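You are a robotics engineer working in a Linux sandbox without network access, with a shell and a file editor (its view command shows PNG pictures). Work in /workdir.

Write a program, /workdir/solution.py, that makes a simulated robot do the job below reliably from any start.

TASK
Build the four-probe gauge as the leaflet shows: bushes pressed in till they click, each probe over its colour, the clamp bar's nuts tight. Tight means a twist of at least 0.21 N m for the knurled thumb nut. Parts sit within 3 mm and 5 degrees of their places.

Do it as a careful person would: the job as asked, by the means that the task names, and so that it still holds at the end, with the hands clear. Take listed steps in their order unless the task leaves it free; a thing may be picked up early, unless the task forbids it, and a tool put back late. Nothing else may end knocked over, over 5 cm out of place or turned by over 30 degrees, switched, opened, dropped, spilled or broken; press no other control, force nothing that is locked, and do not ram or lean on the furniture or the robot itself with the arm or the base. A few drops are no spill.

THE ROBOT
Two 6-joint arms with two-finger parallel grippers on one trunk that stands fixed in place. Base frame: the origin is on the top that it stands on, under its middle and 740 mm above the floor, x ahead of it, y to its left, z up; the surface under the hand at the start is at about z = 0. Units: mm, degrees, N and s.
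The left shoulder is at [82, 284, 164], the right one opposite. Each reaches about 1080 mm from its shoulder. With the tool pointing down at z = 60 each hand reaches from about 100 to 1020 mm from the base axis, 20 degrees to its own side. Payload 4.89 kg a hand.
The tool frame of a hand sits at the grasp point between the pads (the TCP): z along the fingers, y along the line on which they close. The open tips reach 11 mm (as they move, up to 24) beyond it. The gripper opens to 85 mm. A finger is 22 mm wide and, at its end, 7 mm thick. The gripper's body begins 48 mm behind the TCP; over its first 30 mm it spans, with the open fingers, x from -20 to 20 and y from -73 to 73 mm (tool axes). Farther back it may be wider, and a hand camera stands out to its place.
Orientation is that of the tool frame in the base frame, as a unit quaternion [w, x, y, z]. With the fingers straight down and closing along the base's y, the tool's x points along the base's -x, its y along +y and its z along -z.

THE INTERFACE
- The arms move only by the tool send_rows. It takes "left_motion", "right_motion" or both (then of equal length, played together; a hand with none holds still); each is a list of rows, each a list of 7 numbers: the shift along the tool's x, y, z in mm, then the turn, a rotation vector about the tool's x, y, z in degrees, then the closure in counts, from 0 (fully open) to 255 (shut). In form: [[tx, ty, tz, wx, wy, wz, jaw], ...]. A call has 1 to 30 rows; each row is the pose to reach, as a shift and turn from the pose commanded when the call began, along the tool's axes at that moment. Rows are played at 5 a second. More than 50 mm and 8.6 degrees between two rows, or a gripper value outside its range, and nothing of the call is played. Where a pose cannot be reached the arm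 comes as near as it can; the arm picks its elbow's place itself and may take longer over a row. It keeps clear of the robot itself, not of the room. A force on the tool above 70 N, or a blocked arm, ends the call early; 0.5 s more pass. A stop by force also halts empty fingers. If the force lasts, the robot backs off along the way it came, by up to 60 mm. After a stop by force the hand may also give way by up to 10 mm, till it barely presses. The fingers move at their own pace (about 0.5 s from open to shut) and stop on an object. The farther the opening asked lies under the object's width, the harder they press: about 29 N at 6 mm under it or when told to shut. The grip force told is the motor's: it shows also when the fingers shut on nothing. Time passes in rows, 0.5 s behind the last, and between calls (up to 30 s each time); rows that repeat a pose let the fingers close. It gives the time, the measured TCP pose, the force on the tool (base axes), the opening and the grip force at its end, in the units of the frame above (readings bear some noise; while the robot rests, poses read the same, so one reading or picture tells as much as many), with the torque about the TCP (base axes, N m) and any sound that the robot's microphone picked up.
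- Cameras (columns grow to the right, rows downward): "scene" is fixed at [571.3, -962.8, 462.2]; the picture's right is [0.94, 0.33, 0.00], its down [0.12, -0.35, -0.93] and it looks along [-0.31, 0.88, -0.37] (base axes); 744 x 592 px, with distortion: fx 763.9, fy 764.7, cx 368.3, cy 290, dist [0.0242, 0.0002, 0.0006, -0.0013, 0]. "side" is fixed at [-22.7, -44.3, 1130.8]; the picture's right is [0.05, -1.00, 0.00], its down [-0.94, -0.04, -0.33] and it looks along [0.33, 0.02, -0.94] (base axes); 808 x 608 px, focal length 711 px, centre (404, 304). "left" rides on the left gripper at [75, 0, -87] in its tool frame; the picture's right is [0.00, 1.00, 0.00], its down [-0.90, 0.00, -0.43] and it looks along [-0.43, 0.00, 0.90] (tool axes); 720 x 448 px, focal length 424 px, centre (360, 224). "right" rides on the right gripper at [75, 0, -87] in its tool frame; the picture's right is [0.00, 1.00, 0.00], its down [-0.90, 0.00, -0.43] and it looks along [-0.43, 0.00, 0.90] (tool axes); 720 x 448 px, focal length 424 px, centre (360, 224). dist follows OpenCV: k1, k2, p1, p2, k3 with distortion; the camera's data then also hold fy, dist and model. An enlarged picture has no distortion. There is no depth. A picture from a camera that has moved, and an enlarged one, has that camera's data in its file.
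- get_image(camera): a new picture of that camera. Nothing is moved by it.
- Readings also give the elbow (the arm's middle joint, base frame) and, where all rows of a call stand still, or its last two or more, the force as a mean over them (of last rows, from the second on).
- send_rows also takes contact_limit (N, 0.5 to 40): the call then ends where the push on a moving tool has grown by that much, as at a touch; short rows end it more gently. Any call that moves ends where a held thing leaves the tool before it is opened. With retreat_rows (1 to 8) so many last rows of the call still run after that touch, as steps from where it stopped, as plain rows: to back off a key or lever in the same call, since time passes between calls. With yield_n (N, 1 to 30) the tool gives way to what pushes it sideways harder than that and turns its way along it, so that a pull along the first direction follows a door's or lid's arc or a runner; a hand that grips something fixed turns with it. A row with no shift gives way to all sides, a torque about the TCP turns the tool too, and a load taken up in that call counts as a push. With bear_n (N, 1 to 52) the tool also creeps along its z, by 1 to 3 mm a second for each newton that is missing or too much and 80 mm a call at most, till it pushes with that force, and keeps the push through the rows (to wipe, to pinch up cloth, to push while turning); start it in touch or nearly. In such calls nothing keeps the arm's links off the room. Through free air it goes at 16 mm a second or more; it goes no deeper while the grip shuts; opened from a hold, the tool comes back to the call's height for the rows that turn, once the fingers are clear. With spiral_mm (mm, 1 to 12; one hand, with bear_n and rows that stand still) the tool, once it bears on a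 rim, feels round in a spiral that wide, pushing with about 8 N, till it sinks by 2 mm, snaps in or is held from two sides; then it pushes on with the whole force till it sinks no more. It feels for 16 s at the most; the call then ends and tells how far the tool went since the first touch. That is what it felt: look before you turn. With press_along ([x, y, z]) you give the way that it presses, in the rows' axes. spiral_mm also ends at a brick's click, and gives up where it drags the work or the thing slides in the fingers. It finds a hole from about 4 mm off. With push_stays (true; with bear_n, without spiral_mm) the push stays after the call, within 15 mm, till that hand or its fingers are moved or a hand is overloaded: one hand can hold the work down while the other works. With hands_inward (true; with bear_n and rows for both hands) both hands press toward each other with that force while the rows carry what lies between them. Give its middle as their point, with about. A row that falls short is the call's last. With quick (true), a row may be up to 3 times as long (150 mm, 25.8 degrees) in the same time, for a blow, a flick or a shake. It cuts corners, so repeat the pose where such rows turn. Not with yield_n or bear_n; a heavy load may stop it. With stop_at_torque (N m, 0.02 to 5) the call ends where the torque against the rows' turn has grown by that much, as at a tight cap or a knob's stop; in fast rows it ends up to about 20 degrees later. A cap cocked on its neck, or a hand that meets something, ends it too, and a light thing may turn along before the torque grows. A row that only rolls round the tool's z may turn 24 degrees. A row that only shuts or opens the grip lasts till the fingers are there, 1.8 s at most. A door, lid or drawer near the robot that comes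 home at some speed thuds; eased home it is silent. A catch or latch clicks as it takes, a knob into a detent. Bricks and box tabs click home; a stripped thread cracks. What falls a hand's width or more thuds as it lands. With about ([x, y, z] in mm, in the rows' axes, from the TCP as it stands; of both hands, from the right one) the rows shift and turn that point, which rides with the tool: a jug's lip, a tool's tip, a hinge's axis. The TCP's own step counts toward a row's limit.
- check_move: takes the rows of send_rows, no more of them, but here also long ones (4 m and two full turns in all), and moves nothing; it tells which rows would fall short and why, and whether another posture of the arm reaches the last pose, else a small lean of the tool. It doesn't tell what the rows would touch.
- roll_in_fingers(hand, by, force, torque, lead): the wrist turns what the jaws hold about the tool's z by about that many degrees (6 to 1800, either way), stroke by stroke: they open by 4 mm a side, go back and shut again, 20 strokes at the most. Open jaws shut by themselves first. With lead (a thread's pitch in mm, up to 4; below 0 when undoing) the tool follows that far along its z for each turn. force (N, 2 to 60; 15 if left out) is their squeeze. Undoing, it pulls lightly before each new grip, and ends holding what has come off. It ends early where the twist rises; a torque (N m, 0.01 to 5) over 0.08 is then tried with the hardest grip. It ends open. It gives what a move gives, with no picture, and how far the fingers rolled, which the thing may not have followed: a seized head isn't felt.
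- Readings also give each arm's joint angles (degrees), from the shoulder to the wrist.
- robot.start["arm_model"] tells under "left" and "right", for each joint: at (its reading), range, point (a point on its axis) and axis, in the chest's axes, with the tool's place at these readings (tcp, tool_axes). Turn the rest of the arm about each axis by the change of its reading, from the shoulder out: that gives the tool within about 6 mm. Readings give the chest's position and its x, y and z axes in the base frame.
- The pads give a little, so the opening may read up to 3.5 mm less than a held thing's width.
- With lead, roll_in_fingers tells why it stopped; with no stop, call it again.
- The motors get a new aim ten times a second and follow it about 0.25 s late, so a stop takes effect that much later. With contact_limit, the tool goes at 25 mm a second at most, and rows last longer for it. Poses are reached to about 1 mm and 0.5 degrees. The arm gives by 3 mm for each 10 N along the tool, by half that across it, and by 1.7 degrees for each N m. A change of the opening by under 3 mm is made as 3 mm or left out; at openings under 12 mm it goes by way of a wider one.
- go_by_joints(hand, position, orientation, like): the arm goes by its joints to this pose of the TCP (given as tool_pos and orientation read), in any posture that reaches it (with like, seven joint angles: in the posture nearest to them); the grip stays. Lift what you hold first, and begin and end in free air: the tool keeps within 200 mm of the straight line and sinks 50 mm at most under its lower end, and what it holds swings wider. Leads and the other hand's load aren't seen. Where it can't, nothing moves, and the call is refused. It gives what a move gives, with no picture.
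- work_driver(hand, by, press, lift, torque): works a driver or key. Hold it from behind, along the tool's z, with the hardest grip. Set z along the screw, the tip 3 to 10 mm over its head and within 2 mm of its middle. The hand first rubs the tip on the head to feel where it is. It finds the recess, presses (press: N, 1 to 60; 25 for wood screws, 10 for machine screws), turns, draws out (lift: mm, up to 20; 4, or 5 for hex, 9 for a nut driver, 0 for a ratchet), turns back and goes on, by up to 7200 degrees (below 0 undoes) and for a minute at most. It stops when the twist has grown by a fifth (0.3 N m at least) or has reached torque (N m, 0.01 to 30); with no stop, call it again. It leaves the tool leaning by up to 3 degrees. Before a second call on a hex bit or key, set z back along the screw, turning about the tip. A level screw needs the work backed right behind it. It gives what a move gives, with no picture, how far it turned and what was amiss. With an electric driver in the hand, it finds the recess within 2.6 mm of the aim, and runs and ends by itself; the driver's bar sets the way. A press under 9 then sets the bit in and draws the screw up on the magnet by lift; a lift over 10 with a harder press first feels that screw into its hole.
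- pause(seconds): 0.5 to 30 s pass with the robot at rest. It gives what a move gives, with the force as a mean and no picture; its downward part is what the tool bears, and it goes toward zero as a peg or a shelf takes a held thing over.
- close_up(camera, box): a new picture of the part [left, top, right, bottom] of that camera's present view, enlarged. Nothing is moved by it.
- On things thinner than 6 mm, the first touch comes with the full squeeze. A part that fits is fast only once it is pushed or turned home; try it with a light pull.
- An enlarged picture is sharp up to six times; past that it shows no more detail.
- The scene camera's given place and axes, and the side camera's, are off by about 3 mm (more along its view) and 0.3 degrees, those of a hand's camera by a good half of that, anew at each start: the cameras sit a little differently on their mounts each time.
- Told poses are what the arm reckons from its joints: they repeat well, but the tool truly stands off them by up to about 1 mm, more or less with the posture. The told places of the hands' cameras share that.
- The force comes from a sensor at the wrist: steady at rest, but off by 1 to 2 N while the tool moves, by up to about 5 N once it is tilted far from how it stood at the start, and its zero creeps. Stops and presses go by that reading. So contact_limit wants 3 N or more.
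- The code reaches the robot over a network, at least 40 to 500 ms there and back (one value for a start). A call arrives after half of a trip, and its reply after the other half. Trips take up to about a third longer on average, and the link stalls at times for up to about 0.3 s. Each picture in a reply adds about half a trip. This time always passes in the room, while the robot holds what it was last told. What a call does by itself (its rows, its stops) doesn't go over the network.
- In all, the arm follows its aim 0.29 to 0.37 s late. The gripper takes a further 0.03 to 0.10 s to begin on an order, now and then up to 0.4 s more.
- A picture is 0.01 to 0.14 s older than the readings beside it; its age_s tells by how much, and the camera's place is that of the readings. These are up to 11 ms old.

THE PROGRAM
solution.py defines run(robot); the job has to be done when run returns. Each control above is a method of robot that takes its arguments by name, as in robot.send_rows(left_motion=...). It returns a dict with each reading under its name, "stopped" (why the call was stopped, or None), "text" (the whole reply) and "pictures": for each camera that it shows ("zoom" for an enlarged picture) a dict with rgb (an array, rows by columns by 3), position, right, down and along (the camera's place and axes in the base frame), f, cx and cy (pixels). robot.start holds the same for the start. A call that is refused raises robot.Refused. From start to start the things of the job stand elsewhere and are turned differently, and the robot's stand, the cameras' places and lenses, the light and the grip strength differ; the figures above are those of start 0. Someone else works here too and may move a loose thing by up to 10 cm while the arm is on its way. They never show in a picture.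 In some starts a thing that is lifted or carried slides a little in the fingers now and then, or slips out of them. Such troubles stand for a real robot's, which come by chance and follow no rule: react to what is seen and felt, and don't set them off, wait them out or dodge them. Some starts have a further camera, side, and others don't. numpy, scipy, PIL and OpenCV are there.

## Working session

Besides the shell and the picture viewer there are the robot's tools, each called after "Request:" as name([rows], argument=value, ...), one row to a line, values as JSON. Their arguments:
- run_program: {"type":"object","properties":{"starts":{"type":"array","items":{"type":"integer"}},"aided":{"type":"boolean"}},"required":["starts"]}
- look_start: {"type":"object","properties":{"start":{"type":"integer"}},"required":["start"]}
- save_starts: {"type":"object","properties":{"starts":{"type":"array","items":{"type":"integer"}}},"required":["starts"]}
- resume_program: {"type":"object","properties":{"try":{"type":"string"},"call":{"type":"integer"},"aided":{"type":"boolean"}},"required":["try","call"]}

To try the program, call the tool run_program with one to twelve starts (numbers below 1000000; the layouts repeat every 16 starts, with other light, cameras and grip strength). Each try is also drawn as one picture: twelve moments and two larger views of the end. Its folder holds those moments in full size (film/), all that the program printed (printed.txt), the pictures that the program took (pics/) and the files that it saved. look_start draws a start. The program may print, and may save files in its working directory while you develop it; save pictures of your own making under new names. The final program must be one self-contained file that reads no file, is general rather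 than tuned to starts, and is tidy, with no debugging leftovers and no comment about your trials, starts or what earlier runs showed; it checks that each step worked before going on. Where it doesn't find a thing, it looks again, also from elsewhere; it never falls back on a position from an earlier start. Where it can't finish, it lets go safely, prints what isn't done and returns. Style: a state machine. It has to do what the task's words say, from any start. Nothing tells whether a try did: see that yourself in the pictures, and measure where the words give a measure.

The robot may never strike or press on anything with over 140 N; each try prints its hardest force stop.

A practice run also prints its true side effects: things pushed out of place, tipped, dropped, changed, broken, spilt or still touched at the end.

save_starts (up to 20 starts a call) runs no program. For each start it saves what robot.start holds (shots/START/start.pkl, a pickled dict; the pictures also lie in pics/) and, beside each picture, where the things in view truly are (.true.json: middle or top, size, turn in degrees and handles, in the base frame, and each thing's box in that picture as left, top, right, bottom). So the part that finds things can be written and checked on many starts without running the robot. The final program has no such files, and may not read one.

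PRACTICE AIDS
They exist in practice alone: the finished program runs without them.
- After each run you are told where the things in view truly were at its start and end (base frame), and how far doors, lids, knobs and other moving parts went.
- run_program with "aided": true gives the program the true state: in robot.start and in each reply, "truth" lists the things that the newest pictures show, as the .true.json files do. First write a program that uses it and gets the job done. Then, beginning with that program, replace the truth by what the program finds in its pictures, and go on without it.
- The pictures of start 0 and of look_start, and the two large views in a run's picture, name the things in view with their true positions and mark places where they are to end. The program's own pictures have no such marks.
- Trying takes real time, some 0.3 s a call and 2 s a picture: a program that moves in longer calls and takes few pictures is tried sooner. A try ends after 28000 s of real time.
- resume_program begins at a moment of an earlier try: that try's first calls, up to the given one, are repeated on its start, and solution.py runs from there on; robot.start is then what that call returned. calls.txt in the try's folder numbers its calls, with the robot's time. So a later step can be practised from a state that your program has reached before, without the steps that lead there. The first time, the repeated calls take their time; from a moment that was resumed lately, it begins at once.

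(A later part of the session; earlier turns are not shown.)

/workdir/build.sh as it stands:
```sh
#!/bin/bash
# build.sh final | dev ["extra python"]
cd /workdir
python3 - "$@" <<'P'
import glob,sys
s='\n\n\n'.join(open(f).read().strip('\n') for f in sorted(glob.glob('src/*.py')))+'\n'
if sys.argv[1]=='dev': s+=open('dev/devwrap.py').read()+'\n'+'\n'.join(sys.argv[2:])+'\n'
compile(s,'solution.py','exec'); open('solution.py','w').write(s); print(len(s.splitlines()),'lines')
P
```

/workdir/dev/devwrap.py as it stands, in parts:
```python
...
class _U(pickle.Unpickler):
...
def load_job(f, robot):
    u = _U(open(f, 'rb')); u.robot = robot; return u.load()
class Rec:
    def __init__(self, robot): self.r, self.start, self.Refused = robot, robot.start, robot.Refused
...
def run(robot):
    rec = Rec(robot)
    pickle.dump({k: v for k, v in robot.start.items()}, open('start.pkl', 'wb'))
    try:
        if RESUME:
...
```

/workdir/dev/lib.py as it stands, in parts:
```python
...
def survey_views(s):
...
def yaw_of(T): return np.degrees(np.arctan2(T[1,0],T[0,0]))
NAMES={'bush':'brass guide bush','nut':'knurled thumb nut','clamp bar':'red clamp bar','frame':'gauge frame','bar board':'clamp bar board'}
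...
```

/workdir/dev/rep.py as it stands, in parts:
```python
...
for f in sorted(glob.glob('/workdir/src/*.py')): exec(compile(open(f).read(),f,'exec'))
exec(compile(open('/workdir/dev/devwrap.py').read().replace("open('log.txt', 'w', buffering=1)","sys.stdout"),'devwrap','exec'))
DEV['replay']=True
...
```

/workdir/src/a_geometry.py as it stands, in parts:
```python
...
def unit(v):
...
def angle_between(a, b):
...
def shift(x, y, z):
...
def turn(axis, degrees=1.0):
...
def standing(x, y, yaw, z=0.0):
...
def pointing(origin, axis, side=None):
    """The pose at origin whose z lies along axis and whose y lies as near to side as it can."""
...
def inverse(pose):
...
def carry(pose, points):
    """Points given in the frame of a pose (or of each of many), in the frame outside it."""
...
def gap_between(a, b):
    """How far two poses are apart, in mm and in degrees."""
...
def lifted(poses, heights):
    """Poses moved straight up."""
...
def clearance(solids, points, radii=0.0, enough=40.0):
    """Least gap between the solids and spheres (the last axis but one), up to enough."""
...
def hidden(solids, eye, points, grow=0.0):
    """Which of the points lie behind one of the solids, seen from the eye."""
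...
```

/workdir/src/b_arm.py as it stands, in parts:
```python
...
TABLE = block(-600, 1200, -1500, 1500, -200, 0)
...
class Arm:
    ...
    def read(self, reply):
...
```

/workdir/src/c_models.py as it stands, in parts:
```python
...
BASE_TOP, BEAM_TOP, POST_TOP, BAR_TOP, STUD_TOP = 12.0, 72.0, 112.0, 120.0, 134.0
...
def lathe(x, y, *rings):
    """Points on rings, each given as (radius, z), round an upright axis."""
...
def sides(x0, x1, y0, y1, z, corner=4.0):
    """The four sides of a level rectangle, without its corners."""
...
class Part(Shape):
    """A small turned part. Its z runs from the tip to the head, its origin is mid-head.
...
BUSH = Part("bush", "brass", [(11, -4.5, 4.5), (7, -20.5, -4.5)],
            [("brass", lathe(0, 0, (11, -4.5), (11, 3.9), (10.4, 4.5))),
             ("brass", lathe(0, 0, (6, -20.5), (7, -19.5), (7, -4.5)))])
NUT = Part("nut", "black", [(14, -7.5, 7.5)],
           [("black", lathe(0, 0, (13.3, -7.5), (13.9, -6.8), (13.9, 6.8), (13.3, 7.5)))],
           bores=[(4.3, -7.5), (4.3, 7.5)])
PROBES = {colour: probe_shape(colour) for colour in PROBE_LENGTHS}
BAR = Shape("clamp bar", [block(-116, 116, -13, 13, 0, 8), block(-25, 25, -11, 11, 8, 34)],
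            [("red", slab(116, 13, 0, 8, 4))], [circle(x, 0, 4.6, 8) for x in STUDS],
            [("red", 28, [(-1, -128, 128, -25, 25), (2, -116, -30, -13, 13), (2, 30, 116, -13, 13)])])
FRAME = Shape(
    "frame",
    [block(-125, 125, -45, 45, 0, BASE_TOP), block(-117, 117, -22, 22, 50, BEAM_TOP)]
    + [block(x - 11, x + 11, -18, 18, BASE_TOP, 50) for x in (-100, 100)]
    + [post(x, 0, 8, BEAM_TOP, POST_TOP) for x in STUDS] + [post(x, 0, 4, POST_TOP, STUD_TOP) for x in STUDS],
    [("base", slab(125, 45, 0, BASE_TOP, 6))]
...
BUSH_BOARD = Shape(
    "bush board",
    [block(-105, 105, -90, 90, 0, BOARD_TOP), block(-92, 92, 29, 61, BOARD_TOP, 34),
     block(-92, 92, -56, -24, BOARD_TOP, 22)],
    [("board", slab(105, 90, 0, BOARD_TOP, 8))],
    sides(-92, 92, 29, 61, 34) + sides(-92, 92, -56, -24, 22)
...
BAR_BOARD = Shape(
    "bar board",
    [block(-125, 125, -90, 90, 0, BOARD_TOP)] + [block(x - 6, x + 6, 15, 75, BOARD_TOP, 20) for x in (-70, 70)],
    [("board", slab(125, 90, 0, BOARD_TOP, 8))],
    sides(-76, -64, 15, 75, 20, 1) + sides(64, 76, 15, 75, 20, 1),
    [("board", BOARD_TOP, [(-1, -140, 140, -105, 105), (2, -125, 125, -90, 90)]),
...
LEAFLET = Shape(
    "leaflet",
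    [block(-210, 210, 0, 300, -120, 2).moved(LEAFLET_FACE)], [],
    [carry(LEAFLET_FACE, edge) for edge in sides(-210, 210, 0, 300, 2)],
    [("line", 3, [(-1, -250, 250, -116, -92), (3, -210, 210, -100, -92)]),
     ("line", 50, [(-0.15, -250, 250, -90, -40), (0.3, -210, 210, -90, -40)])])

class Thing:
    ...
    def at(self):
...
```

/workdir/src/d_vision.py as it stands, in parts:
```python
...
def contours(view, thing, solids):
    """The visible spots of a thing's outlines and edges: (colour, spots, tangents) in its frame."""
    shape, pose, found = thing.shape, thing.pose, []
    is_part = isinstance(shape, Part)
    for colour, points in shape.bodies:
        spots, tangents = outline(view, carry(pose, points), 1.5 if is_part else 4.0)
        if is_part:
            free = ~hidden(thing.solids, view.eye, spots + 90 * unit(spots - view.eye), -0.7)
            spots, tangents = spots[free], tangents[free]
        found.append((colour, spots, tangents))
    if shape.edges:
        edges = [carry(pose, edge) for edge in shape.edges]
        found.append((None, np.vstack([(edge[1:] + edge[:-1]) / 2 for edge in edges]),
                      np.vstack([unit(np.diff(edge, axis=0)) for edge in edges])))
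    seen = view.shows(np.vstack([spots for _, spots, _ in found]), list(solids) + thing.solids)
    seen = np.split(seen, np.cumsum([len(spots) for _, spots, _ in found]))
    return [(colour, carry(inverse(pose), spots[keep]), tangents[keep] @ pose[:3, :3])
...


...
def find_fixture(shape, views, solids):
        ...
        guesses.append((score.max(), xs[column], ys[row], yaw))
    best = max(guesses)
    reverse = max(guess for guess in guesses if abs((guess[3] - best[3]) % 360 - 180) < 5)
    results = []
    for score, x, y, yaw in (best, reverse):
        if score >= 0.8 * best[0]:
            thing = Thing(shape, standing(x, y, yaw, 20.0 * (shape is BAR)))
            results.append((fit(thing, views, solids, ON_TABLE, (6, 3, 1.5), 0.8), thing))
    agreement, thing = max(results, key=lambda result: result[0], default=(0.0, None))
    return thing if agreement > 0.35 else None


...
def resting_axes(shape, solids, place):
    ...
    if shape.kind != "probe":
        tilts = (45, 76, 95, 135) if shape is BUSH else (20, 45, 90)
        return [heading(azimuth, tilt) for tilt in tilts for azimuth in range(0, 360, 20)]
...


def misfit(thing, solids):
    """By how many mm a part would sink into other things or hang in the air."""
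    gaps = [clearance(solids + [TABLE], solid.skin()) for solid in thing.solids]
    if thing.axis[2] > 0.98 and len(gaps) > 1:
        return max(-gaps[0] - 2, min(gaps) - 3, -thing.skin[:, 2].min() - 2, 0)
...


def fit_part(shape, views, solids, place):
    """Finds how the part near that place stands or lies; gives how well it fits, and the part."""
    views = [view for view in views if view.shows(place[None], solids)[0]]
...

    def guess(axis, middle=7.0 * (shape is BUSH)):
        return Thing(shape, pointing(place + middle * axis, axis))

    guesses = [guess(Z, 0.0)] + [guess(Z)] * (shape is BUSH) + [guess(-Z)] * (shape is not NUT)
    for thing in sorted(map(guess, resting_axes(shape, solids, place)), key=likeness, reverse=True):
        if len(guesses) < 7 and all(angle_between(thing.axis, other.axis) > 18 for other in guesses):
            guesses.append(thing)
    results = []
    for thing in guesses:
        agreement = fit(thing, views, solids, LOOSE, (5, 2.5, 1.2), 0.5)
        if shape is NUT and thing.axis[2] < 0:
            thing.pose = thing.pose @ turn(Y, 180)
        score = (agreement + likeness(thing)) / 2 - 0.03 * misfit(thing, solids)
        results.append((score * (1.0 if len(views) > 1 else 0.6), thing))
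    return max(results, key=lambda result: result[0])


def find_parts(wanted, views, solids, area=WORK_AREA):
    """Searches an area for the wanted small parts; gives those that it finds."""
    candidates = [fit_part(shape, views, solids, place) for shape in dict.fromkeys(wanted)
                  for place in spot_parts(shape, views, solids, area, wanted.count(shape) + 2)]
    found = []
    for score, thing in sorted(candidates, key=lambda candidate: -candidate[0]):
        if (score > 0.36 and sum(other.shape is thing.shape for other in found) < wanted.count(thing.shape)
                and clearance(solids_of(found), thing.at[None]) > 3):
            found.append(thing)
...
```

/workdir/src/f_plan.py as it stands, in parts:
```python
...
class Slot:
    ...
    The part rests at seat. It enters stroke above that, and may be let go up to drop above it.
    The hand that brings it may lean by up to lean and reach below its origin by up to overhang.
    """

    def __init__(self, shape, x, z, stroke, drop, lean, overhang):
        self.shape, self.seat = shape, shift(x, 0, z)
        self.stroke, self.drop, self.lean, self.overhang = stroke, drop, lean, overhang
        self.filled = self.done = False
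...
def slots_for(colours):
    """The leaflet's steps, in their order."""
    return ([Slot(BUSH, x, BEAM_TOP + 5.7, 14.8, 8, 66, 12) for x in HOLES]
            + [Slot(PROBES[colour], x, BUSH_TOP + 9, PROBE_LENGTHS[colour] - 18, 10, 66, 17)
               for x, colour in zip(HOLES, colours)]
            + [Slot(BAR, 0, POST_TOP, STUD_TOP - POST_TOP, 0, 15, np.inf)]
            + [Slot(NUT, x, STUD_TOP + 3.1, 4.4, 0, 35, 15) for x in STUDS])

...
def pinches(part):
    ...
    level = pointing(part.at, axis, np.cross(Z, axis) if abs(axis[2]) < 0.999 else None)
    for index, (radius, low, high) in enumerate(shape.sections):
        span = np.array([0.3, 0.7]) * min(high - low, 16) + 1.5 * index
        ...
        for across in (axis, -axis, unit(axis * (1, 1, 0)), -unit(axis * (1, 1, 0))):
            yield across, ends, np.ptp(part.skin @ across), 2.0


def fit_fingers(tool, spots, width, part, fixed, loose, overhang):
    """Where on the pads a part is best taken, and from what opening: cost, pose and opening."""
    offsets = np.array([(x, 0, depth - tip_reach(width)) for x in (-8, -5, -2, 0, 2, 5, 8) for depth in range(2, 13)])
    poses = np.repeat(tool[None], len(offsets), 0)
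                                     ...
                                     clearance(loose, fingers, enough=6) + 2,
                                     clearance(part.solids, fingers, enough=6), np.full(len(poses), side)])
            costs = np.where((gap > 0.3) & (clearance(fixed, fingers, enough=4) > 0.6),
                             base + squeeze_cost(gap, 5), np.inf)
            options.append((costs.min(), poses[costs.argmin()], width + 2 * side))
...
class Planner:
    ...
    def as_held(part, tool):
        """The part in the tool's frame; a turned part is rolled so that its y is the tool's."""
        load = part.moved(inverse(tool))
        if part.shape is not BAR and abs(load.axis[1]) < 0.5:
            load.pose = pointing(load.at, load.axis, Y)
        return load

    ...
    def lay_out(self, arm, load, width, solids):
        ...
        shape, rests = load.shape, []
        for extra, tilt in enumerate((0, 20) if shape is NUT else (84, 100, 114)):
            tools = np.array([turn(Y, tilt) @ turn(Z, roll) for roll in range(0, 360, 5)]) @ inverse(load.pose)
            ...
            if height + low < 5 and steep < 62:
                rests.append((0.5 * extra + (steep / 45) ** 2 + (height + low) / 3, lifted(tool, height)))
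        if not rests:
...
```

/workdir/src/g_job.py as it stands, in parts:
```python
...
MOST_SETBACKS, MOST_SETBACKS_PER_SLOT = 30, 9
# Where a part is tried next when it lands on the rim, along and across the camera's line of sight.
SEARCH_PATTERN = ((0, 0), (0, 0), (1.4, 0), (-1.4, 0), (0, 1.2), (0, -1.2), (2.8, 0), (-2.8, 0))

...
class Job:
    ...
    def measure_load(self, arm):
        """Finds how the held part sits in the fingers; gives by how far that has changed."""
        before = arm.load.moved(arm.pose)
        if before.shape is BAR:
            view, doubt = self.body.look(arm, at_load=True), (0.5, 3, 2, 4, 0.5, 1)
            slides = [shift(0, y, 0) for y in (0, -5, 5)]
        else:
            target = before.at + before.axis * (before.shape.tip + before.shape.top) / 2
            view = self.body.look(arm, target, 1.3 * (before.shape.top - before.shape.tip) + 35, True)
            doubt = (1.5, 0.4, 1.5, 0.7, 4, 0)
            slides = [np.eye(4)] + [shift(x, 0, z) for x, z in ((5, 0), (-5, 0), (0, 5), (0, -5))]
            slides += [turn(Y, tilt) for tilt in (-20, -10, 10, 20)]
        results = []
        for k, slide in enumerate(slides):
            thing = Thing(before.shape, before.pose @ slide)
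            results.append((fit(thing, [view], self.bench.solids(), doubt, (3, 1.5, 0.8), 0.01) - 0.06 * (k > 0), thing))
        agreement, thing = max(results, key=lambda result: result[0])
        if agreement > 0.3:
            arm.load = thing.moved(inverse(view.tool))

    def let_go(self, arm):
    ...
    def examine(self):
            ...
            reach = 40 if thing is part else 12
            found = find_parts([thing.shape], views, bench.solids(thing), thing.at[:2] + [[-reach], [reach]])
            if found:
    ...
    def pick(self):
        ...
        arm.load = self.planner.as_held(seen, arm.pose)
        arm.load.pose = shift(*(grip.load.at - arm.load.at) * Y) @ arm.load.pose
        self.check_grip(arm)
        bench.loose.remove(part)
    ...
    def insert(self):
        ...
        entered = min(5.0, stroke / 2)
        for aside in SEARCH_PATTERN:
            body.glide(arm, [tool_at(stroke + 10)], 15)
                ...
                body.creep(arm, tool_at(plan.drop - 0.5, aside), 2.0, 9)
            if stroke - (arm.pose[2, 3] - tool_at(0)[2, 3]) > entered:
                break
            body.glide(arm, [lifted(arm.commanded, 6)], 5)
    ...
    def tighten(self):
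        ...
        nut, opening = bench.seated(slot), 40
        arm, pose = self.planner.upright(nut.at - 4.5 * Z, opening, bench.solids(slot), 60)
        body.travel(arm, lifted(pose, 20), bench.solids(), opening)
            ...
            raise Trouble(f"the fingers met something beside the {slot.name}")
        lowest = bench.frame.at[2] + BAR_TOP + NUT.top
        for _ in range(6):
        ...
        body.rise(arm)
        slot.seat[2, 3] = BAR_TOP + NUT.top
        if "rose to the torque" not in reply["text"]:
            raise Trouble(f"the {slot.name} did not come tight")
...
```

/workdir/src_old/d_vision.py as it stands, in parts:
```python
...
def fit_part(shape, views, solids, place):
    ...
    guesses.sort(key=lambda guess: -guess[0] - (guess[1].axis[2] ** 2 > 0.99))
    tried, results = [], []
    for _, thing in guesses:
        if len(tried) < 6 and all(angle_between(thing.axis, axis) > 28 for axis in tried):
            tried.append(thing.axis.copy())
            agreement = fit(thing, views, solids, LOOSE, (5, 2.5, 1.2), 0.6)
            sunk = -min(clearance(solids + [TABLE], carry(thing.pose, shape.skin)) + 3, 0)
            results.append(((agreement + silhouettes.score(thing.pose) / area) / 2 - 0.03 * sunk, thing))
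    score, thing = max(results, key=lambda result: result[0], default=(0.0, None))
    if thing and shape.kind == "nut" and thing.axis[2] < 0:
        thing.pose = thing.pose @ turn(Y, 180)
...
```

View /workdir/v/a.png

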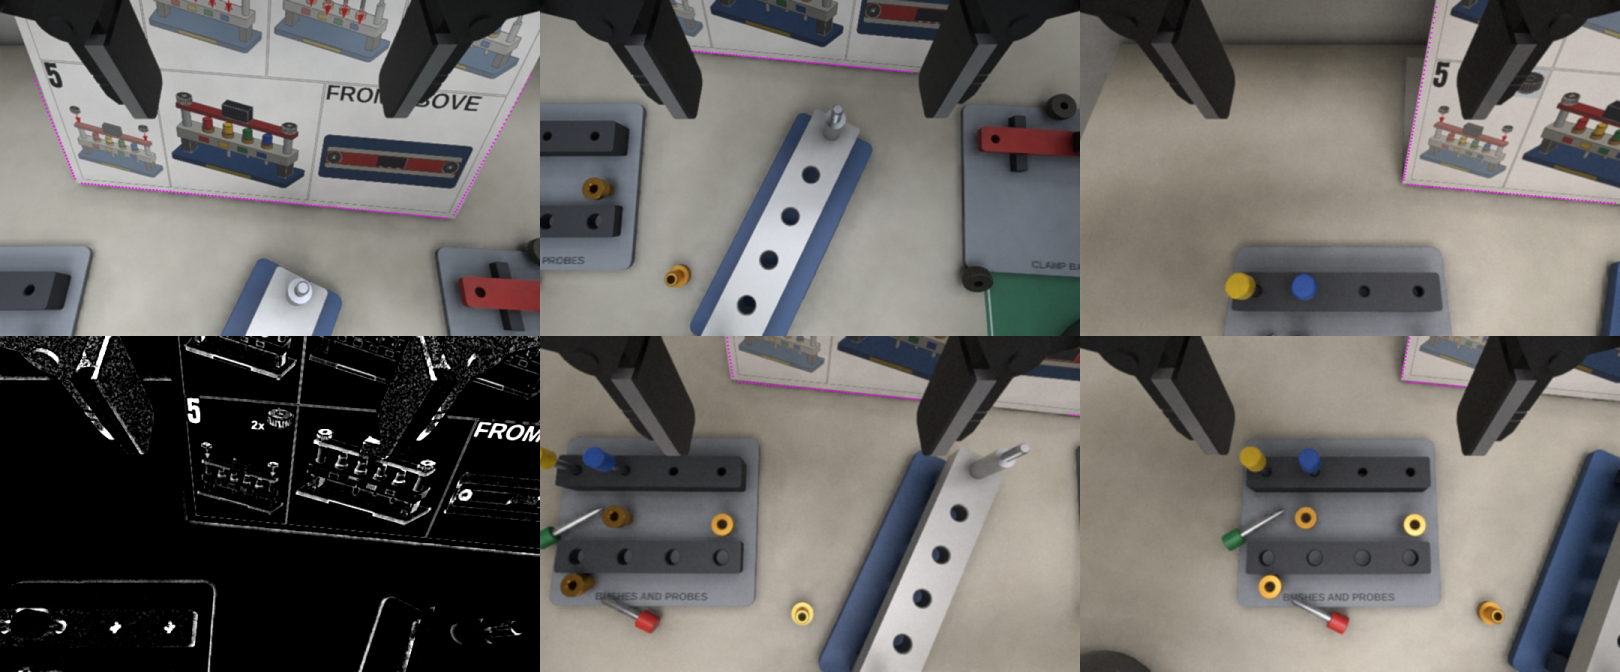

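```bash
cd /workdir; export OMP_NUM_THREADS=1 OPENBLAS_NUM_THREADS=1; grep -h "contact_limit': \(34\|40\)" runs/013_start*/log.txt | sed 's/STOP.*HEARD/HEARD/; s/STOP.*/noheard/' | cut -c30-150 | awk '{print $5,$NF}' | tr '\n' ' '
python3 - <<'P'
def sub(f,*pairs):
    s=open(f).read()
    for a,b in zip(pairs[::2],pairs[1::2]):
        assert s.count(a)==1,(f,s.count(a),a)
        s=s.replace(a,b)
    open(f,'w').write(s)
open('/workdir/dev/sub.py','w').write('''def sub(f,*pairs):
    f='/workdir/src/'+f if '/' not in f else f
    s=open(f).read()
    for a,b in zip(pairs[::2],pairs[1::2]):
        assert s.count(a)==1,(f,s.count(a),a)
        s=s.replace(a,b)
    open(f,'w').write(s)
''')
sub('src/c_models.py',
'''NUT = Part("nut", "black", [(14, -7.5, 7.5)],
           [("black", lathe(0, 0, (13.3, -7.5), (13.9, -6.8), (13.9, 6.8), (13.3, 7.5)))],
           bores=[(4.3, -7.5), (4.3, 7.5)])''',
'''NUT = Part("nut", "black", [(14, -5.5, 5.5), (9, -9.5, -5.5)],
           [("black", lathe(0, 0, (13.5, -5.5), (13.9, -5.1), (13.9, 5.1), (13.5, 5.5))),
            ("black", lathe(0, 0, (9, -9.5), (9, -5.5)))],
           bores=[(4.3, -9.5), (4.3, 5.5)])''',
'''     ("line", 50, [(-0.15, -250, 250, -90, -40), (0.3, -210, 210, -90, -40)])])''',
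'''     ("line", 50, [(-0.15, -250, 250, -90, -40), (0.3, -210, 210, -90, -40)]),
     ("base", 42, [(-0.3, 40, 240, -105, -45), (1.0, 65, 200, -88, -62)])])''')
sub('src/d_vision.py',
'''    for colour, points in shape.bodies:
        spots, tangents = outline(view, carry(pose, points), 1.5 if is_part else 4.0)
        if is_part:
            free = ~hidden(thing.solids, view.eye, spots + 90 * unit(spots - view.eye), -0.7)
            spots, tangents = spots[free], tangents[free]
        found.append((colour, spots, tangents))
    if shape.edges:
        edges = [carry(pose, edge) for edge in shape.edges]
        found.append((None, np.vstack([(edge[1:] + edge[:-1]) / 2 for edge in edges]),
                      np.vstack([unit(np.diff(edge, axis=0)) for edge in edges])))
    seen = view.shows(np.vstack([spots for _, spots, _ in found]), list(solids) + thing.solids)
''','''    for index, (colour, points) in enumerate(shape.bodies):
        spots, tangents = outline(view, carry(pose, points), 1.2 if is_part else 4.0)
        if is_part:
            free = ~hidden([own[1 - index]], view.eye, spots + 90 * unit(spots - view.eye), -0.5)
        else:
            free = ~hidden(own, view.eye, spots, -0.6)
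        found.append((colour, spots[free], tangents[free]))
    if shape.edges:
        edges = [carry(pose, edge) for edge in shape.edges]
        spots = np.vstack([(edge[1:] + edge[:-1]) / 2 for edge in edges])
        free = ~hidden(own, view.eye, spots, -0.6)
        found.append((None, spots[free], np.vstack([unit(np.diff(edge, axis=0)) for edge in edges])[free]))
    seen = view.shows(np.vstack([spots for _, spots, _ in found]), solids)
''',
'''    shape, pose, found = thing.shape, thing.pose, []''','''    shape, pose, own, found = thing.shape, thing.pose, thing.solids, []''',
'''    best = max(guesses)
    reverse = max(guess for guess in guesses if abs((guess[3] - best[3]) % 360 - 180) < 5)
    results = []
    for score, x, y, yaw in (best, reverse):
        if score >= 0.8 * best[0]:
            thing = Thing(shape, standing(x, y, yaw, 20.0 * (shape is BAR)))
            results.append((fit(thing, views, solids, ON_TABLE, (6, 3, 1.5), 0.8), thing))
''','''    tried, results = [], []
    for score, x, y, yaw in sorted(guesses, reverse=True):
        pose = standing(x, y, yaw, 20.0 * (shape is BAR))
        if (len(tried) < 3 and score > 0.7 * max(guesses)[0]
                and all(np.any(np.greater(gap_between(pose, other), (25, 15))) for other in tried)):
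            tried.append(pose)
            thing = Thing(shape, pose)
            results.append((fit(thing, views, solids, ON_TABLE, (6, 3, 1.5), 0.8), thing))
''',
'''        tilts = (45, 76, 95, 135) if shape is BUSH else (20, 45, 90)''','''        tilts = (45, 76, 95, 135) if shape is BUSH else (20, 45, 90, 135)''',
'''def misfit(thing, solids):''','''def settle(probe, solids):
    """Tilts a lying probe about its head till its shaft just rests on what is under it."""
    if abs(probe.axis[2]) < 0.8:
        hinge = unit(np.cross(Z, probe.axis))
        poses = np.array([shift(*probe.at) @ turn(hinge, tilt) @ shift(*-probe.at) @ probe.pose
                          for tilt in np.arange(-9, 9.1, 0.5)])
        shafts = carry(poses, np.linspace((0, 0, -16), (0, 0, probe.shape.tip + 6), 12))
        below = clearance(solids + [TABLE], shafts - 4 * Z, enough=5) > 0
        if below.any() and not below[0]:
            probe.pose = poses[below.argmax()]


def misfit(thing, solids):''',
'''    if thing.axis[2] > 0.98 and len(gaps) > 1:''','''    if thing.axis[2] > 0.98:''',
'''def fit_part(shape, views, solids, place):
    """Finds how the part near that place stands or lies; gives how well it fits, and the part."""''',
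'''def fit_part(shape, views, solids, place, former=None):
    """Finds how the part near that place stands or lies; gives how well it fits, and the part.

    If its former pose is given, only that is tried.
    """''',
'''    def guess(axis, middle=7.0 * (shape is BUSH)):
        return Thing(shape, pointing(place + middle * axis, axis))

    guesses = [guess(Z, 0.0)] + [guess(Z)] * (shape is BUSH) + [guess(-Z)] * (shape is not NUT)
    for thing in sorted(map(guess, resting_axes(shape, solids, place)), key=likeness, reverse=True):
        if len(guesses) < 7 and all(angle_between(thing.axis, other.axis) > 18 for other in guesses):
            guesses.append(thing)
    results = []
    for thing in guesses:
        agreement = fit(thing, views, solids, LOOSE, (5, 2.5, 1.2), 0.5)
        if shape is NUT and thing.axis[2] < 0:
            thing.pose = thing.pose @ turn(Y, 180)
''','''    def guess(axis, middle=7.0 * (shape is BUSH)):
        return Thing(shape, pointing(place + middle * axis, axis))

    if former is None:
        guesses = [guess(Z, 0.0), guess(-Z)] + [guess(Z)] * (shape is BUSH)
        for thing in sorted(map(guess, resting_axes(shape, solids, place)), key=likeness, reverse=True):
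            if len(guesses) < 7 and all(angle_between(thing.axis, other.axis) > 18 for other in guesses):
                guesses.append(thing)
    else:
        guesses = [Thing(shape, former)]
    results = []
    for thing in guesses:
        agreement = fit(thing, views, solids, LOOSE, (5, 2.5, 1.2), 0.5)
        if shape.kind == "probe":
            settle(thing, solids)
''',
'''def find_parts(wanted, views, solids, area=WORK_AREA):
    """Searches an area for the wanted small parts; gives those that it finds."""
    candidates = [fit_part(shape, views, solids, place) for shape in dict.fromkeys(wanted)
                  for place in spot_parts(shape, views, solids, area, wanted.count(shape) + 2)]
''','''def find_parts(wanted, views, solids, area=WORK_AREA, known=()):
    """Searches an area, and the places of known parts, for the wanted parts; gives those found."""
    candidates = [fit_part(shape, views, solids, place) for shape in dict.fromkeys(wanted)
                  for place in spot_parts(shape, views, solids, area, wanted.count(shape) + 2)]
    candidates += [fit_part(part.shape, views, solids, part.at, part.pose) for part in known]
''',
'''                and clearance(solids_of(found), thing.at[None]) > 3):''','''                and clearance(solids + solids_of(found), thing.at[None]) > 2):''')
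sub('src/f_plan.py',
'''    The hand that brings it may lean by up to lean and reach below its origin by up to overhang.
    """

    def __init__(self, shape, x, z, stroke, drop, lean, overhang):
        self.shape, self.seat = shape, shift(x, 0, z)
        self.stroke, self.drop, self.lean, self.overhang = stroke, drop, lean, overhang''',
'''    It goes in when it is off by no more than slack. The hand that brings it may lean by up to
    lean and reach below the part's origin by up to overhang.
    """

    def __init__(self, shape, x, z, stroke, drop, slack, lean, overhang):
        self.shape, self.seat = shape, shift(x, 0, z)
        self.stroke, self.drop, self.slack, self.lean, self.overhang = stroke, drop, slack, lean, overhang''',
"14.8, 8, 66, 12)","14.8, 8, 1.5, 66, 12)","- 18, 10, 66, 17)","- 18, 10, 2.2, 66, 17)","POST_TOP, 0, 15, np.inf)]","POST_TOP, 0, 1.2, 15, np.inf)]",
"STUD_TOP + 3.1, 4.4, 0, 35, 15)","STUD_TOP + 5.1, 4.4, 0, 1.2, 35, 16)",
'''    for index, (radius, low, high) in enumerate(shape.sections):''','''    for index, (radius, low, high) in enumerate(shape.sections[:1 if shape is NUT else 2]):''',
'''            yield across, ends, np.ptp(part.skin @ across), 2.0
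''','''            yield across, ends, np.ptp(part.skin @ across), 2.0
        for sign, roll in itertools.product((-1, 1), range(0, 360, 45) if shape.kind == "probe" else ()):
            rim = carry(level @ turn(Z, roll), [(5.5, 0, -9), (5.5, 0, 9)])
            if rim[:, 2].mean() > part.at[2] - 1:
                yield sign * axis, rim, 18.0, 2.5
''',
'''                                     clearance(part.solids, fingers, enough=6), np.full(len(poses), side)])
            costs = np.where((gap > 0.3) & (clearance(fixed, fingers, enough=4) > 0.6),
                             base + squeeze_cost(gap, 5), np.inf)''',
'''                                     clearance(part.solids, fingers + 3 * Z, enough=6), np.full(len(poses), side)])
            costs = np.where((gap > 0.3) & (clearance(fixed + part.solids, fingers, enough=4) > 0.6),
                             base + squeeze_cost(gap, 5), np.inf)''',
'''        """The part in the tool's frame; a turned part is rolled so that its y is the tool's."""
        load = part.moved(inverse(tool))
        if part.shape is not BAR and abs(load.axis[1]) < 0.5:
            load.pose = pointing(load.at, load.axis, Y)
''','''        """The part in the tool's frame, squared up by the pads; a turned part gets the tool's y."""
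        load = part.moved(inverse(tool))
        if part.shape is not BAR and abs(load.axis[1]) < 0.5:
            load.pose = pointing(load.at, load.axis * (1, 0, 1), Y)
''',
'''        for extra, tilt in enumerate((0, 20) if shape is NUT else (84, 100, 114)):''',
'''        for tilt, extra in ((0, 0), (20, 0.5), (90, 4)) if shape is NUT else ((84, 0), (100, 0.5), (114, 1)):''',
"rests.append((0.5 * extra + ","rests.append((extra + ")
sub('src/g_job.py',
'''# Where a part is tried next when it lands on the rim, along and across the camera's line of sight.
SEARCH_PATTERN = ((0, 0), (0, 0), (1.4, 0), (-1.4, 0), (0, 1.2), (0, -1.2), (2.8, 0), (-2.8, 0))''',
'''# Where a part is tried when it lands on the rim: slacks along and across the camera's line of sight.
SEARCH_PATTERN = np.array([(0, 0), (1, 0), (-1, 0), (0, 1), (0, -1), (2, 0), (-2, 0), (3, 0), (-3, 0)])''',
'''        """Finds how the held part sits in the fingers; gives by how far that has changed."""
        before = arm.load.moved(arm.pose)
        if before.shape is BAR:
            view, doubt = self.body.look(arm, at_load=True), (0.5, 3, 2, 4, 0.5, 1)
            slides = [shift(0, y, 0) for y in (0, -5, 5)]
        else:
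            target = before.at + before.axis * (before.shape.tip + before.shape.top) / 2
            view = self.body.look(arm, target, 1.3 * (before.shape.top - before.shape.tip) + 35, True)
            doubt = (1.5, 0.4, 1.5, 0.7, 4, 0)
            slides = [np.eye(4)] + [shift(x, 0, z) for x, z in ((5, 0), (-5, 0), (0, 5), (0, -5))]
            slides += [turn(Y, tilt) for tilt in (-20, -10, 10, 20)]
        results = []
        for k, slide in enumerate(slides):
            thing = Thing(before.shape, before.pose @ slide)
            results.append((fit(thing, [view], self.bench.solids(), doubt, (3, 1.5, 0.8), 0.01) - 0.06 * (k > 0), thing))
        agreement, thing = max(results, key=lambda result: result[0])
        if agreement > 0.3:
            arm.load = thing.moved(inverse(view.tool))
''','''        """Finds how the held part sits in the fingers: about as it was taken, unless it has slid."""
        body, solids = self.body, self.bench.solids()
        taken, shape = self.grip.load.moved(arm.pose), arm.load.shape
        if shape is BAR:
            views, doubt = [body.look(arm, at_load=True)], np.array([0.3, 1, 0.7, 2, 0.3, 0.5])
            slides = [shift(0, y, z) for y in (0, -5, 5) for z in (0, -5)]
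        else:
            tip = taken.at + shape.tip * taken.axis
            windows = [((taken.at + tip) / 2, shape.top - shape.tip + 40)]
            windows += [(taken.at, 42), (tip, 42)] * (shape.kind == "probe")
            views = [body.look(arm, target, height, True) for target, height in windows]
            doubt = np.array([0.6, 0.3, 0.6, 0.4, 2, 0])
            slides = [shift(x, 0, z) for x, z in ((0, 0), (4, 0), (-4, 0), (0, 4), (0, -4), (0, -8))]
            slides += [turn(Y, tilt) for tilt in (-24, -16, -8, 8, 16, 24)]
        seen = Thing(shape, taken.pose)
        agreement = fit(seen, views, solids, doubt, (2.5, 1.2, 0.8), 0.01)
        if agreement < 0.5 or np.any(np.greater(gap_between(taken.pose, seen.pose), (1.5, 4))):
            for slide in slides:
                slid = Thing(shape, taken.pose @ slide)
                score = fit(slid, views, solids, 3 * doubt, (3, 1.5, 0.8), 0.01)
                score -= 0.012 * np.linalg.norm(slid.at - taken.at)
                if score > max(agreement, 0.35):
                    agreement, seen = score, slid
                    self.grip.load = slid.moved(inverse(arm.pose))
        arm.load = (seen if agreement > 0.3 else taken).moved(inverse(arm.pose))

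    def on_stud(self, arm):
        """Whether the stud holds the nut in the fingers from two sides."""
        start, held = lifted(arm.commanded, 0.7), True
        for sign in (1, -1):
            self.body.glide(arm, [start])
            held = held and self.body.creep(arm, shift(*2.4 * sign * self.bench.frame.pose[:3, 0]) @ start, 0.3, 4)
        self.body.glide(arm, [start])
        return held
''',
'''            found = find_parts([thing.shape], views, bench.solids(thing), thing.at[:2] + [[-reach], [reach]])''',
'''            found = find_parts([thing.shape], views, bench.solids(thing), thing.at[:2] + [[-reach], [reach]], [thing])''',
'''        arm.load.pose = shift(*(grip.load.at - arm.load.at) * Y) @ arm.load.pose
''','''        grip.load = arm.load = arm.load.moved(shift(*(grip.load.at - arm.load.at) * Y))
''',
"        for aside in SEARCH_PATTERN:","        for aside in SEARCH_PATTERN * plan.slot.slack:",
'''            if stroke - (arm.pose[2, 3] - tool_at(0)[2, 3]) > entered:
                break''','''            if (stroke - (arm.pose[2, 3] - tool_at(0)[2, 3]) > entered
                    and (arm.load.shape is not NUT or self.on_stud(arm))):
                break''',
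"nut.at - 4.5 * Z, opening","nut.at - 6.5 * Z, opening",
"lowest = bench.frame.at[2] + BAR_TOP + NUT.top","lowest = BAR_TOP - NUT.tip",
"        slot.seat[2, 3] = BAR_TOP + NUT.top\n","")
P
cat > dev/u4.py <<'P'
exec(open('/workdir/dev/lib.py').read())
for s in map(int,sys.argv[1:]):
    views,truth,arms=survey_views(s); things=[]; out=f'{s} '; t0=time.time()
    for shape in (FRAME,BUSH_BOARD,BAR_BOARD,LEAFLET,BAR):
        th=find_fixture(shape,views,solids_of(things))
        if th is None: out+=f' NO {shape.name}'; continue
        things.append(th); t=next((t for t in truth if t['name']==NAMES.get(shape.name,shape.name)),None)
        if t: out+=f' {shape.name[:5]} {(th.at[:2]-t["centre"][:2]).round()} {(yaw_of(th.pose)-t["yaw"]+180)%360-180:.0f}'
    print(out,f'{time.time()-t0:.0f}s',flush=True)
P
(python3 dev/u4.py 0 1 2 3 4 5 6 7 > /tmp/a.txt 2>&1 &  python3 dev/u4.py 8 9 10 11 12 13 14 15 > /tmp/b.txt 2>&1; wait); cat /tmp/a.txt /tmp/b.txt
```

```text
-143.6, snap -26.2, snap -65.2, snap -104.3, snap -56.4, snap -96.0, snap -16.4, snap -134.7, snap -65.1, snap -39.3, snap -52.2, snap -75.3, snap -111.0, snap -58.6, snap -93.7, snap 0  frame [1. 0.] 180 bush  [0. 1.] 0 bar b [ 1. -1.] 0 leafl [3. 1.] -1 clamp [ 1. -1.] 0 14s
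1  frame [-2. -2.] 180 bush  [-1. -3.] -0 bar b [-2. -0.] 0 leafl [ 2. -2.] -0 clamp [-1.  0.] 0 13s
2  frame [0. 1.] 180 bush  [1. 0.] -0 bar b [-1. -0.] 0 leafl [ 3. -2.] -0 clamp [-1. -1.] 0 12s
3  frame [-1.  2.] -0 bush  [-2.  2.] -0 bar b [-2.  1.] -0 leafl [1. 1.] -0 clamp [-2.  1.] 180 14s
4  frame [ 1. -1.] 180 bush  [0. 1.] -0 bar b [ 2. -3.] 1 leafl [3. 4.] 0 clamp [ 2. -1.] -179 13s
5  frame [-2.  0.] 1 bush  [-2. -1.] -0 bar b [-1.  2.] 0 leafl [-0.  4.] 0 clamp [-0.  1.] -179 13s
6  frame [-1.  1.] -0 bush  [-4.  2.] -0 bar b [3. 0.] 0 leafl [2. 2.] 0 clamp [2. 0.] 0 13s
7  frame [0. 0.] -180 bush  [ 1. -0.] -0 bar b [-0. -1.] 0 leafl [3. 5.] 0 clamp [ 0. -0.] 0 12s
8  frame [0. 0.] 0 bush  [0. 2.] -0 bar b [ 3. -3.] -0 leafl [ 3. -1.] 0 clamp [ 3. -3.] 0 13s
9  frame [-0. -0.] -180 bush  [-1. -1.] -0 bar b [-1. -2.] 0 leafl [ 3. -1.] 0 clamp [-0. -2.] -180 13s
10  frame [ 0. -2.] -180 bush  [-0. -1.] -0 bar b [ 2. -4.] 1 leafl [ 4. -1.] 0 clamp [ 2. -2.] 1 13s
11  frame [-2.  1.] 0 bush  [-3.  1.] -0 bar b [-3.  1.] 0 leafl [1. 1.] 0 clamp [-2.  1.] -180 14s
12  frame [-1.  1.] -0 bush  [-1.  2.] -0 bar b [-1.  1.] -0 leafl [1. 1.] -0 clamp [-1.  0.] -0 13s
13  frame [1. 1.] 180 bush  [1. 0.] -0 bar b [-1. -0.] -0 leafl [4. 1.] -1 clamp [-1.  1.] -0 13s
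14  frame [-2.  2.] 0 bush  [-2.  1.] -0 bar b [-0.  2.] -0 leafl [1. 1.] 0 clamp [-0.  3.] -0 13s
15  frame [-1. -2.] -180 bush  [-1. -2.] -0 bar b [-1. -3.] 0 leafl [ 2. -2.] -0 clamp [-1. -3.] -180 12s
```

```bash
cd /workdir; export OMP_NUM_THREADS=1 OPENBLAS_NUM_THREADS=1; rm /tmp/fix*.pkl
python3 - <<'P'
exec(open('/workdir/dev/sub.py').read())
sub('/workdir/dev/devwrap.py','''    u = _U(open(f, 'rb')); u.robot = robot; return u.load()
''','''    u = _U(open(f, 'rb')); u.robot = robot; job = u.load(); old = job.bench.slots
    if old:
        for a, b in zip(old, slots_for([s.shape.colour for s in old[4:8]])):
            keep = {k: getattr(a, k) for k in ('filled', 'done', 'setbacks') + ('seat',) * a.filled}
            a.__dict__.update(b.__dict__); a.__dict__.update(keep)
    for k, v in vars(Job(robot)).items(): job.__dict__.setdefault(k, v)
    return job
''','''    rec = Rec(robot)
''','''    rec = Rec(robot)
    if RESUME: rec.start = pickle.load(open(os.path.dirname(RESUME) + '/start.pkl', 'rb'))
''',"pickle.dump({k: v for k, v in robot.start.items()}","pickle.dump({k: v for k, v in rec.start.items()}")
P
(python3 dev/t4.py 0 1 2 3 4 5 6 7 > /tmp/a.txt 2>&1 &  python3 dev/t4.py 8 9 10 11 12 13 14 15 > /tmp/b.txt 2>&1; wait); cat /tmp/a.txt /tmp/b.txt | sed 's/(red, yellow, green, blue)/RYGB/; s/(blue, green, yellow, red)/BGYR/'; sed -n 354,359p runs/013_start2/calls.txt | cut -c1-100
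./build.sh dev "STOP=lambda job,name,r: job.setbacks>2" "RESUME='/workdir/runs/013_start2/state_0356_examine.pkl'"
```

```text
 0 None |red 0.71 [0.35]|yel 0.66|gre 0.72|blu 0.80 [0.43]|bra 0.75 0.84 0.94 0.75|bla 0.83 0.79 [0.40]  14s
 1 BGYR |red [0.41] [0.41] 0.62|yel 0.78|gre 0.72|blu 0.74|bra 0.92 0.83 0.79 0.55!(1,15)|bla 0.90 0.82  17s
 2 None |red [0.36] 0.69|yel 0.78|gre 0.67|blu 0.70|bra 0.95 0.82 0.90 0.89|bla 0.85 0.79 [0.37]  15s
 3 RYGB |red [0.37] 0.72 [0.30]|yel 0.77|gre 0.75|blu 0.69|bra 0.95 0.36!(4,99) 0.64 0.60|bla 0.87 0.82  20s
 4 BGYR |red 0.72!(6,-7)|yel 0.79!(6,1)|gre 0.46!(9,-10)|blu 0.69!(8,2)|bra 0.73!(8,3) 0.72!(6,6) 0.53!(8,-3) 0.65!(9,4)|bla 0.73 0.89  16s
 5 RYGB |red 0.61!(6,-5) [0.31]|yel 0.75|gre 0.60|blu 0.66 [0.45]|bra 0.92 0.77 0.67 0.46|bla 0.90 0.87  21s
 6 RYGB |red [0.34]|yel [0.75*] 0.77|gre 0.64!(7,-1)|blu 0.79|bra 0.86!(5,1) 0.82!(6,1) 0.76!(6,-2) 0.60!(5,2)|bla 0.88 0.72!(2,156) [0.43] MISSING 16s
 7 BGYR |red 0.74|yel 0.77|gre 0.62|blu 0.74|bra 0.86 0.89 0.82 0.63|bla 0.73 0.56!(6,97)  14s
 8 RYGB |red 0.68 [0.33] [0.37]|yel 0.76|gre 0.59|blu 0.71|bra 0.87 0.50!(7,93) 0.40!(6,-48) 0.84|bla 0.82!(11,1) 0.81!(11,7)  16s
 9 BGYR |red 0.76|yel 0.68|gre 0.51!(7,-5)|blu 0.65!(6,7)|bra 0.66 0.79 0.58 0.58|bla 0.84 0.63  18s
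10 BGYR |red 0.57|yel 0.75|gre 0.45|blu 0.64|bra 0.84 0.79 0.77 0.64|bla 0.87 0.84  15s
11 None |red [0.31] 0.69|yel 0.69|gre 0.59|blu 0.72|bra 0.74 0.84 0.45!(8,92) 0.61|bla 0.80 0.54!(5,146)  17s
12 None |red [0.33] 0.68|yel 0.71|gre 0.64|blu 0.58|bra 0.90 0.83 0.84 0.67|bla 0.67 0.67  17s
13 BGYR |red 0.77|yel 0.75|gre 0.67|blu 0.70|bra 0.83 0.86 0.88 0.74|bla 0.87 0.85 [0.34]  18s
14 RYGB |red 0.78|yel 0.69|gre 0.56|blu 0.65|bra 0.88 0.83 0.65 0.89|bla 0.86 0.84 [0.35] [0.38]  17s
15 BGYR |red 0.50!(5,-4)|yel 0.71|gre 0.69|blu 0.76|bra 0.82 0.83 0.55 0.63|bla 0.85 0.78  15s
354 756.4 s send_rows
355 758.3 s send_rows
356 758.3 s get_image
357 761.7 s send_rows
358 761.8 s close_up
359 766.8 s send_rows
1972 lines
```

Request:
resume_program(try="runs/013_start2", call=356, aided=true)

```text
start 2: the program ran to its end; ended at 1152 s after 138 calls; force stops 0; side effects: none; picture: runs/014_start2/film.png
truly, at the start (base frame, mm): gauge frame middle [253.0, -75.0, 67.0], turned 98.0 degrees; red gauge probe middle [279.0, 321.0, 7.0], turned 81.0 degrees; yellow gauge probe middle [363.0, 251.0, 48.0], turned -90.0 degrees; green gauge probe middle [339.0, 333.0, 7.0], turned 123.0 degrees; blue gauge probe middle [363.0, 203.0, 45.0], turned -90.0 degrees; red clamp bar middle [366.0, -371.0, 37.0], turned -87.0 degrees; brass guide bush middle [402.0, 146.0, 21.0], turned -167.0 degrees; brass guide bush middle [402.0, 240.0, 21.0], turned -12.0 degrees; brass guide bush middle [419.0, 62.0, 11.0], turned -176.0 degrees; brass guide bush middle [323.0, 117.0, 21.0], turned -105.0 degrees; knurled thumb nut middle [400.0, -280.0, 16.0], turned 8.0 degrees; knurled thumb nut middle [263.0, -400.0, 16.0], turned -176.0 degrees; leaflet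 middle [555.0, -72.0, 133.0], turned -95.0 degrees; bush board middle [318.0, 179.0, 17.0], turned -90.0 degrees
truly, at the end (base frame, mm): gauge frame middle [253.0, -75.0, 67.0], turned 98.0 degrees; red gauge probe middle [261.0, -135.0, 68.0], turned 109.0 degrees; yellow gauge probe middle [255.0, -95.0, 59.0], turned -114.0 degrees; green gauge probe middle [250.0, -55.0, 65.0], turned 21.0 degrees; blue gauge probe middle [244.0, -16.0, 62.0], turned -139.0 degrees; red clamp bar middle [253.0, -75.0, 129.0], turned 98.0 degrees; brass guide bush middle [255.0, -95.0, 69.0], turned -158.0 degrees; brass guide bush middle [244.0, -16.0, 69.0], turned -117.0 degrees; brass guide bush middle [261.0, -135.0, 69.0], turned 134.0 degrees; brass guide bush middle [250.0, -56.0, 69.0], turned -129.0 degrees; knurled thumb nut middle [238.0, 26.0, 135.0], turned 17.0 degrees; knurled thumb nut middle [267.0, -176.0, 127.0], turned 157.0 degrees; clamp bar board middle [321.0, -374.0, 10.0], turned -87.0 degrees; white wiping cloth middle [254.0, -773.0, 18.0], its own corners [[295.0, -857.0, 1.0], [218.0, -820.0, 1.0], [207.0, -773.0, 1.0], [290.0, -643.0, 1.0]], 30% lying open
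confirm: the nut at -102 mm is not in its place
examine: the nut is not where it was
choose: no nut is in the pictures
calls 138, setbacks 3, real 840s
```

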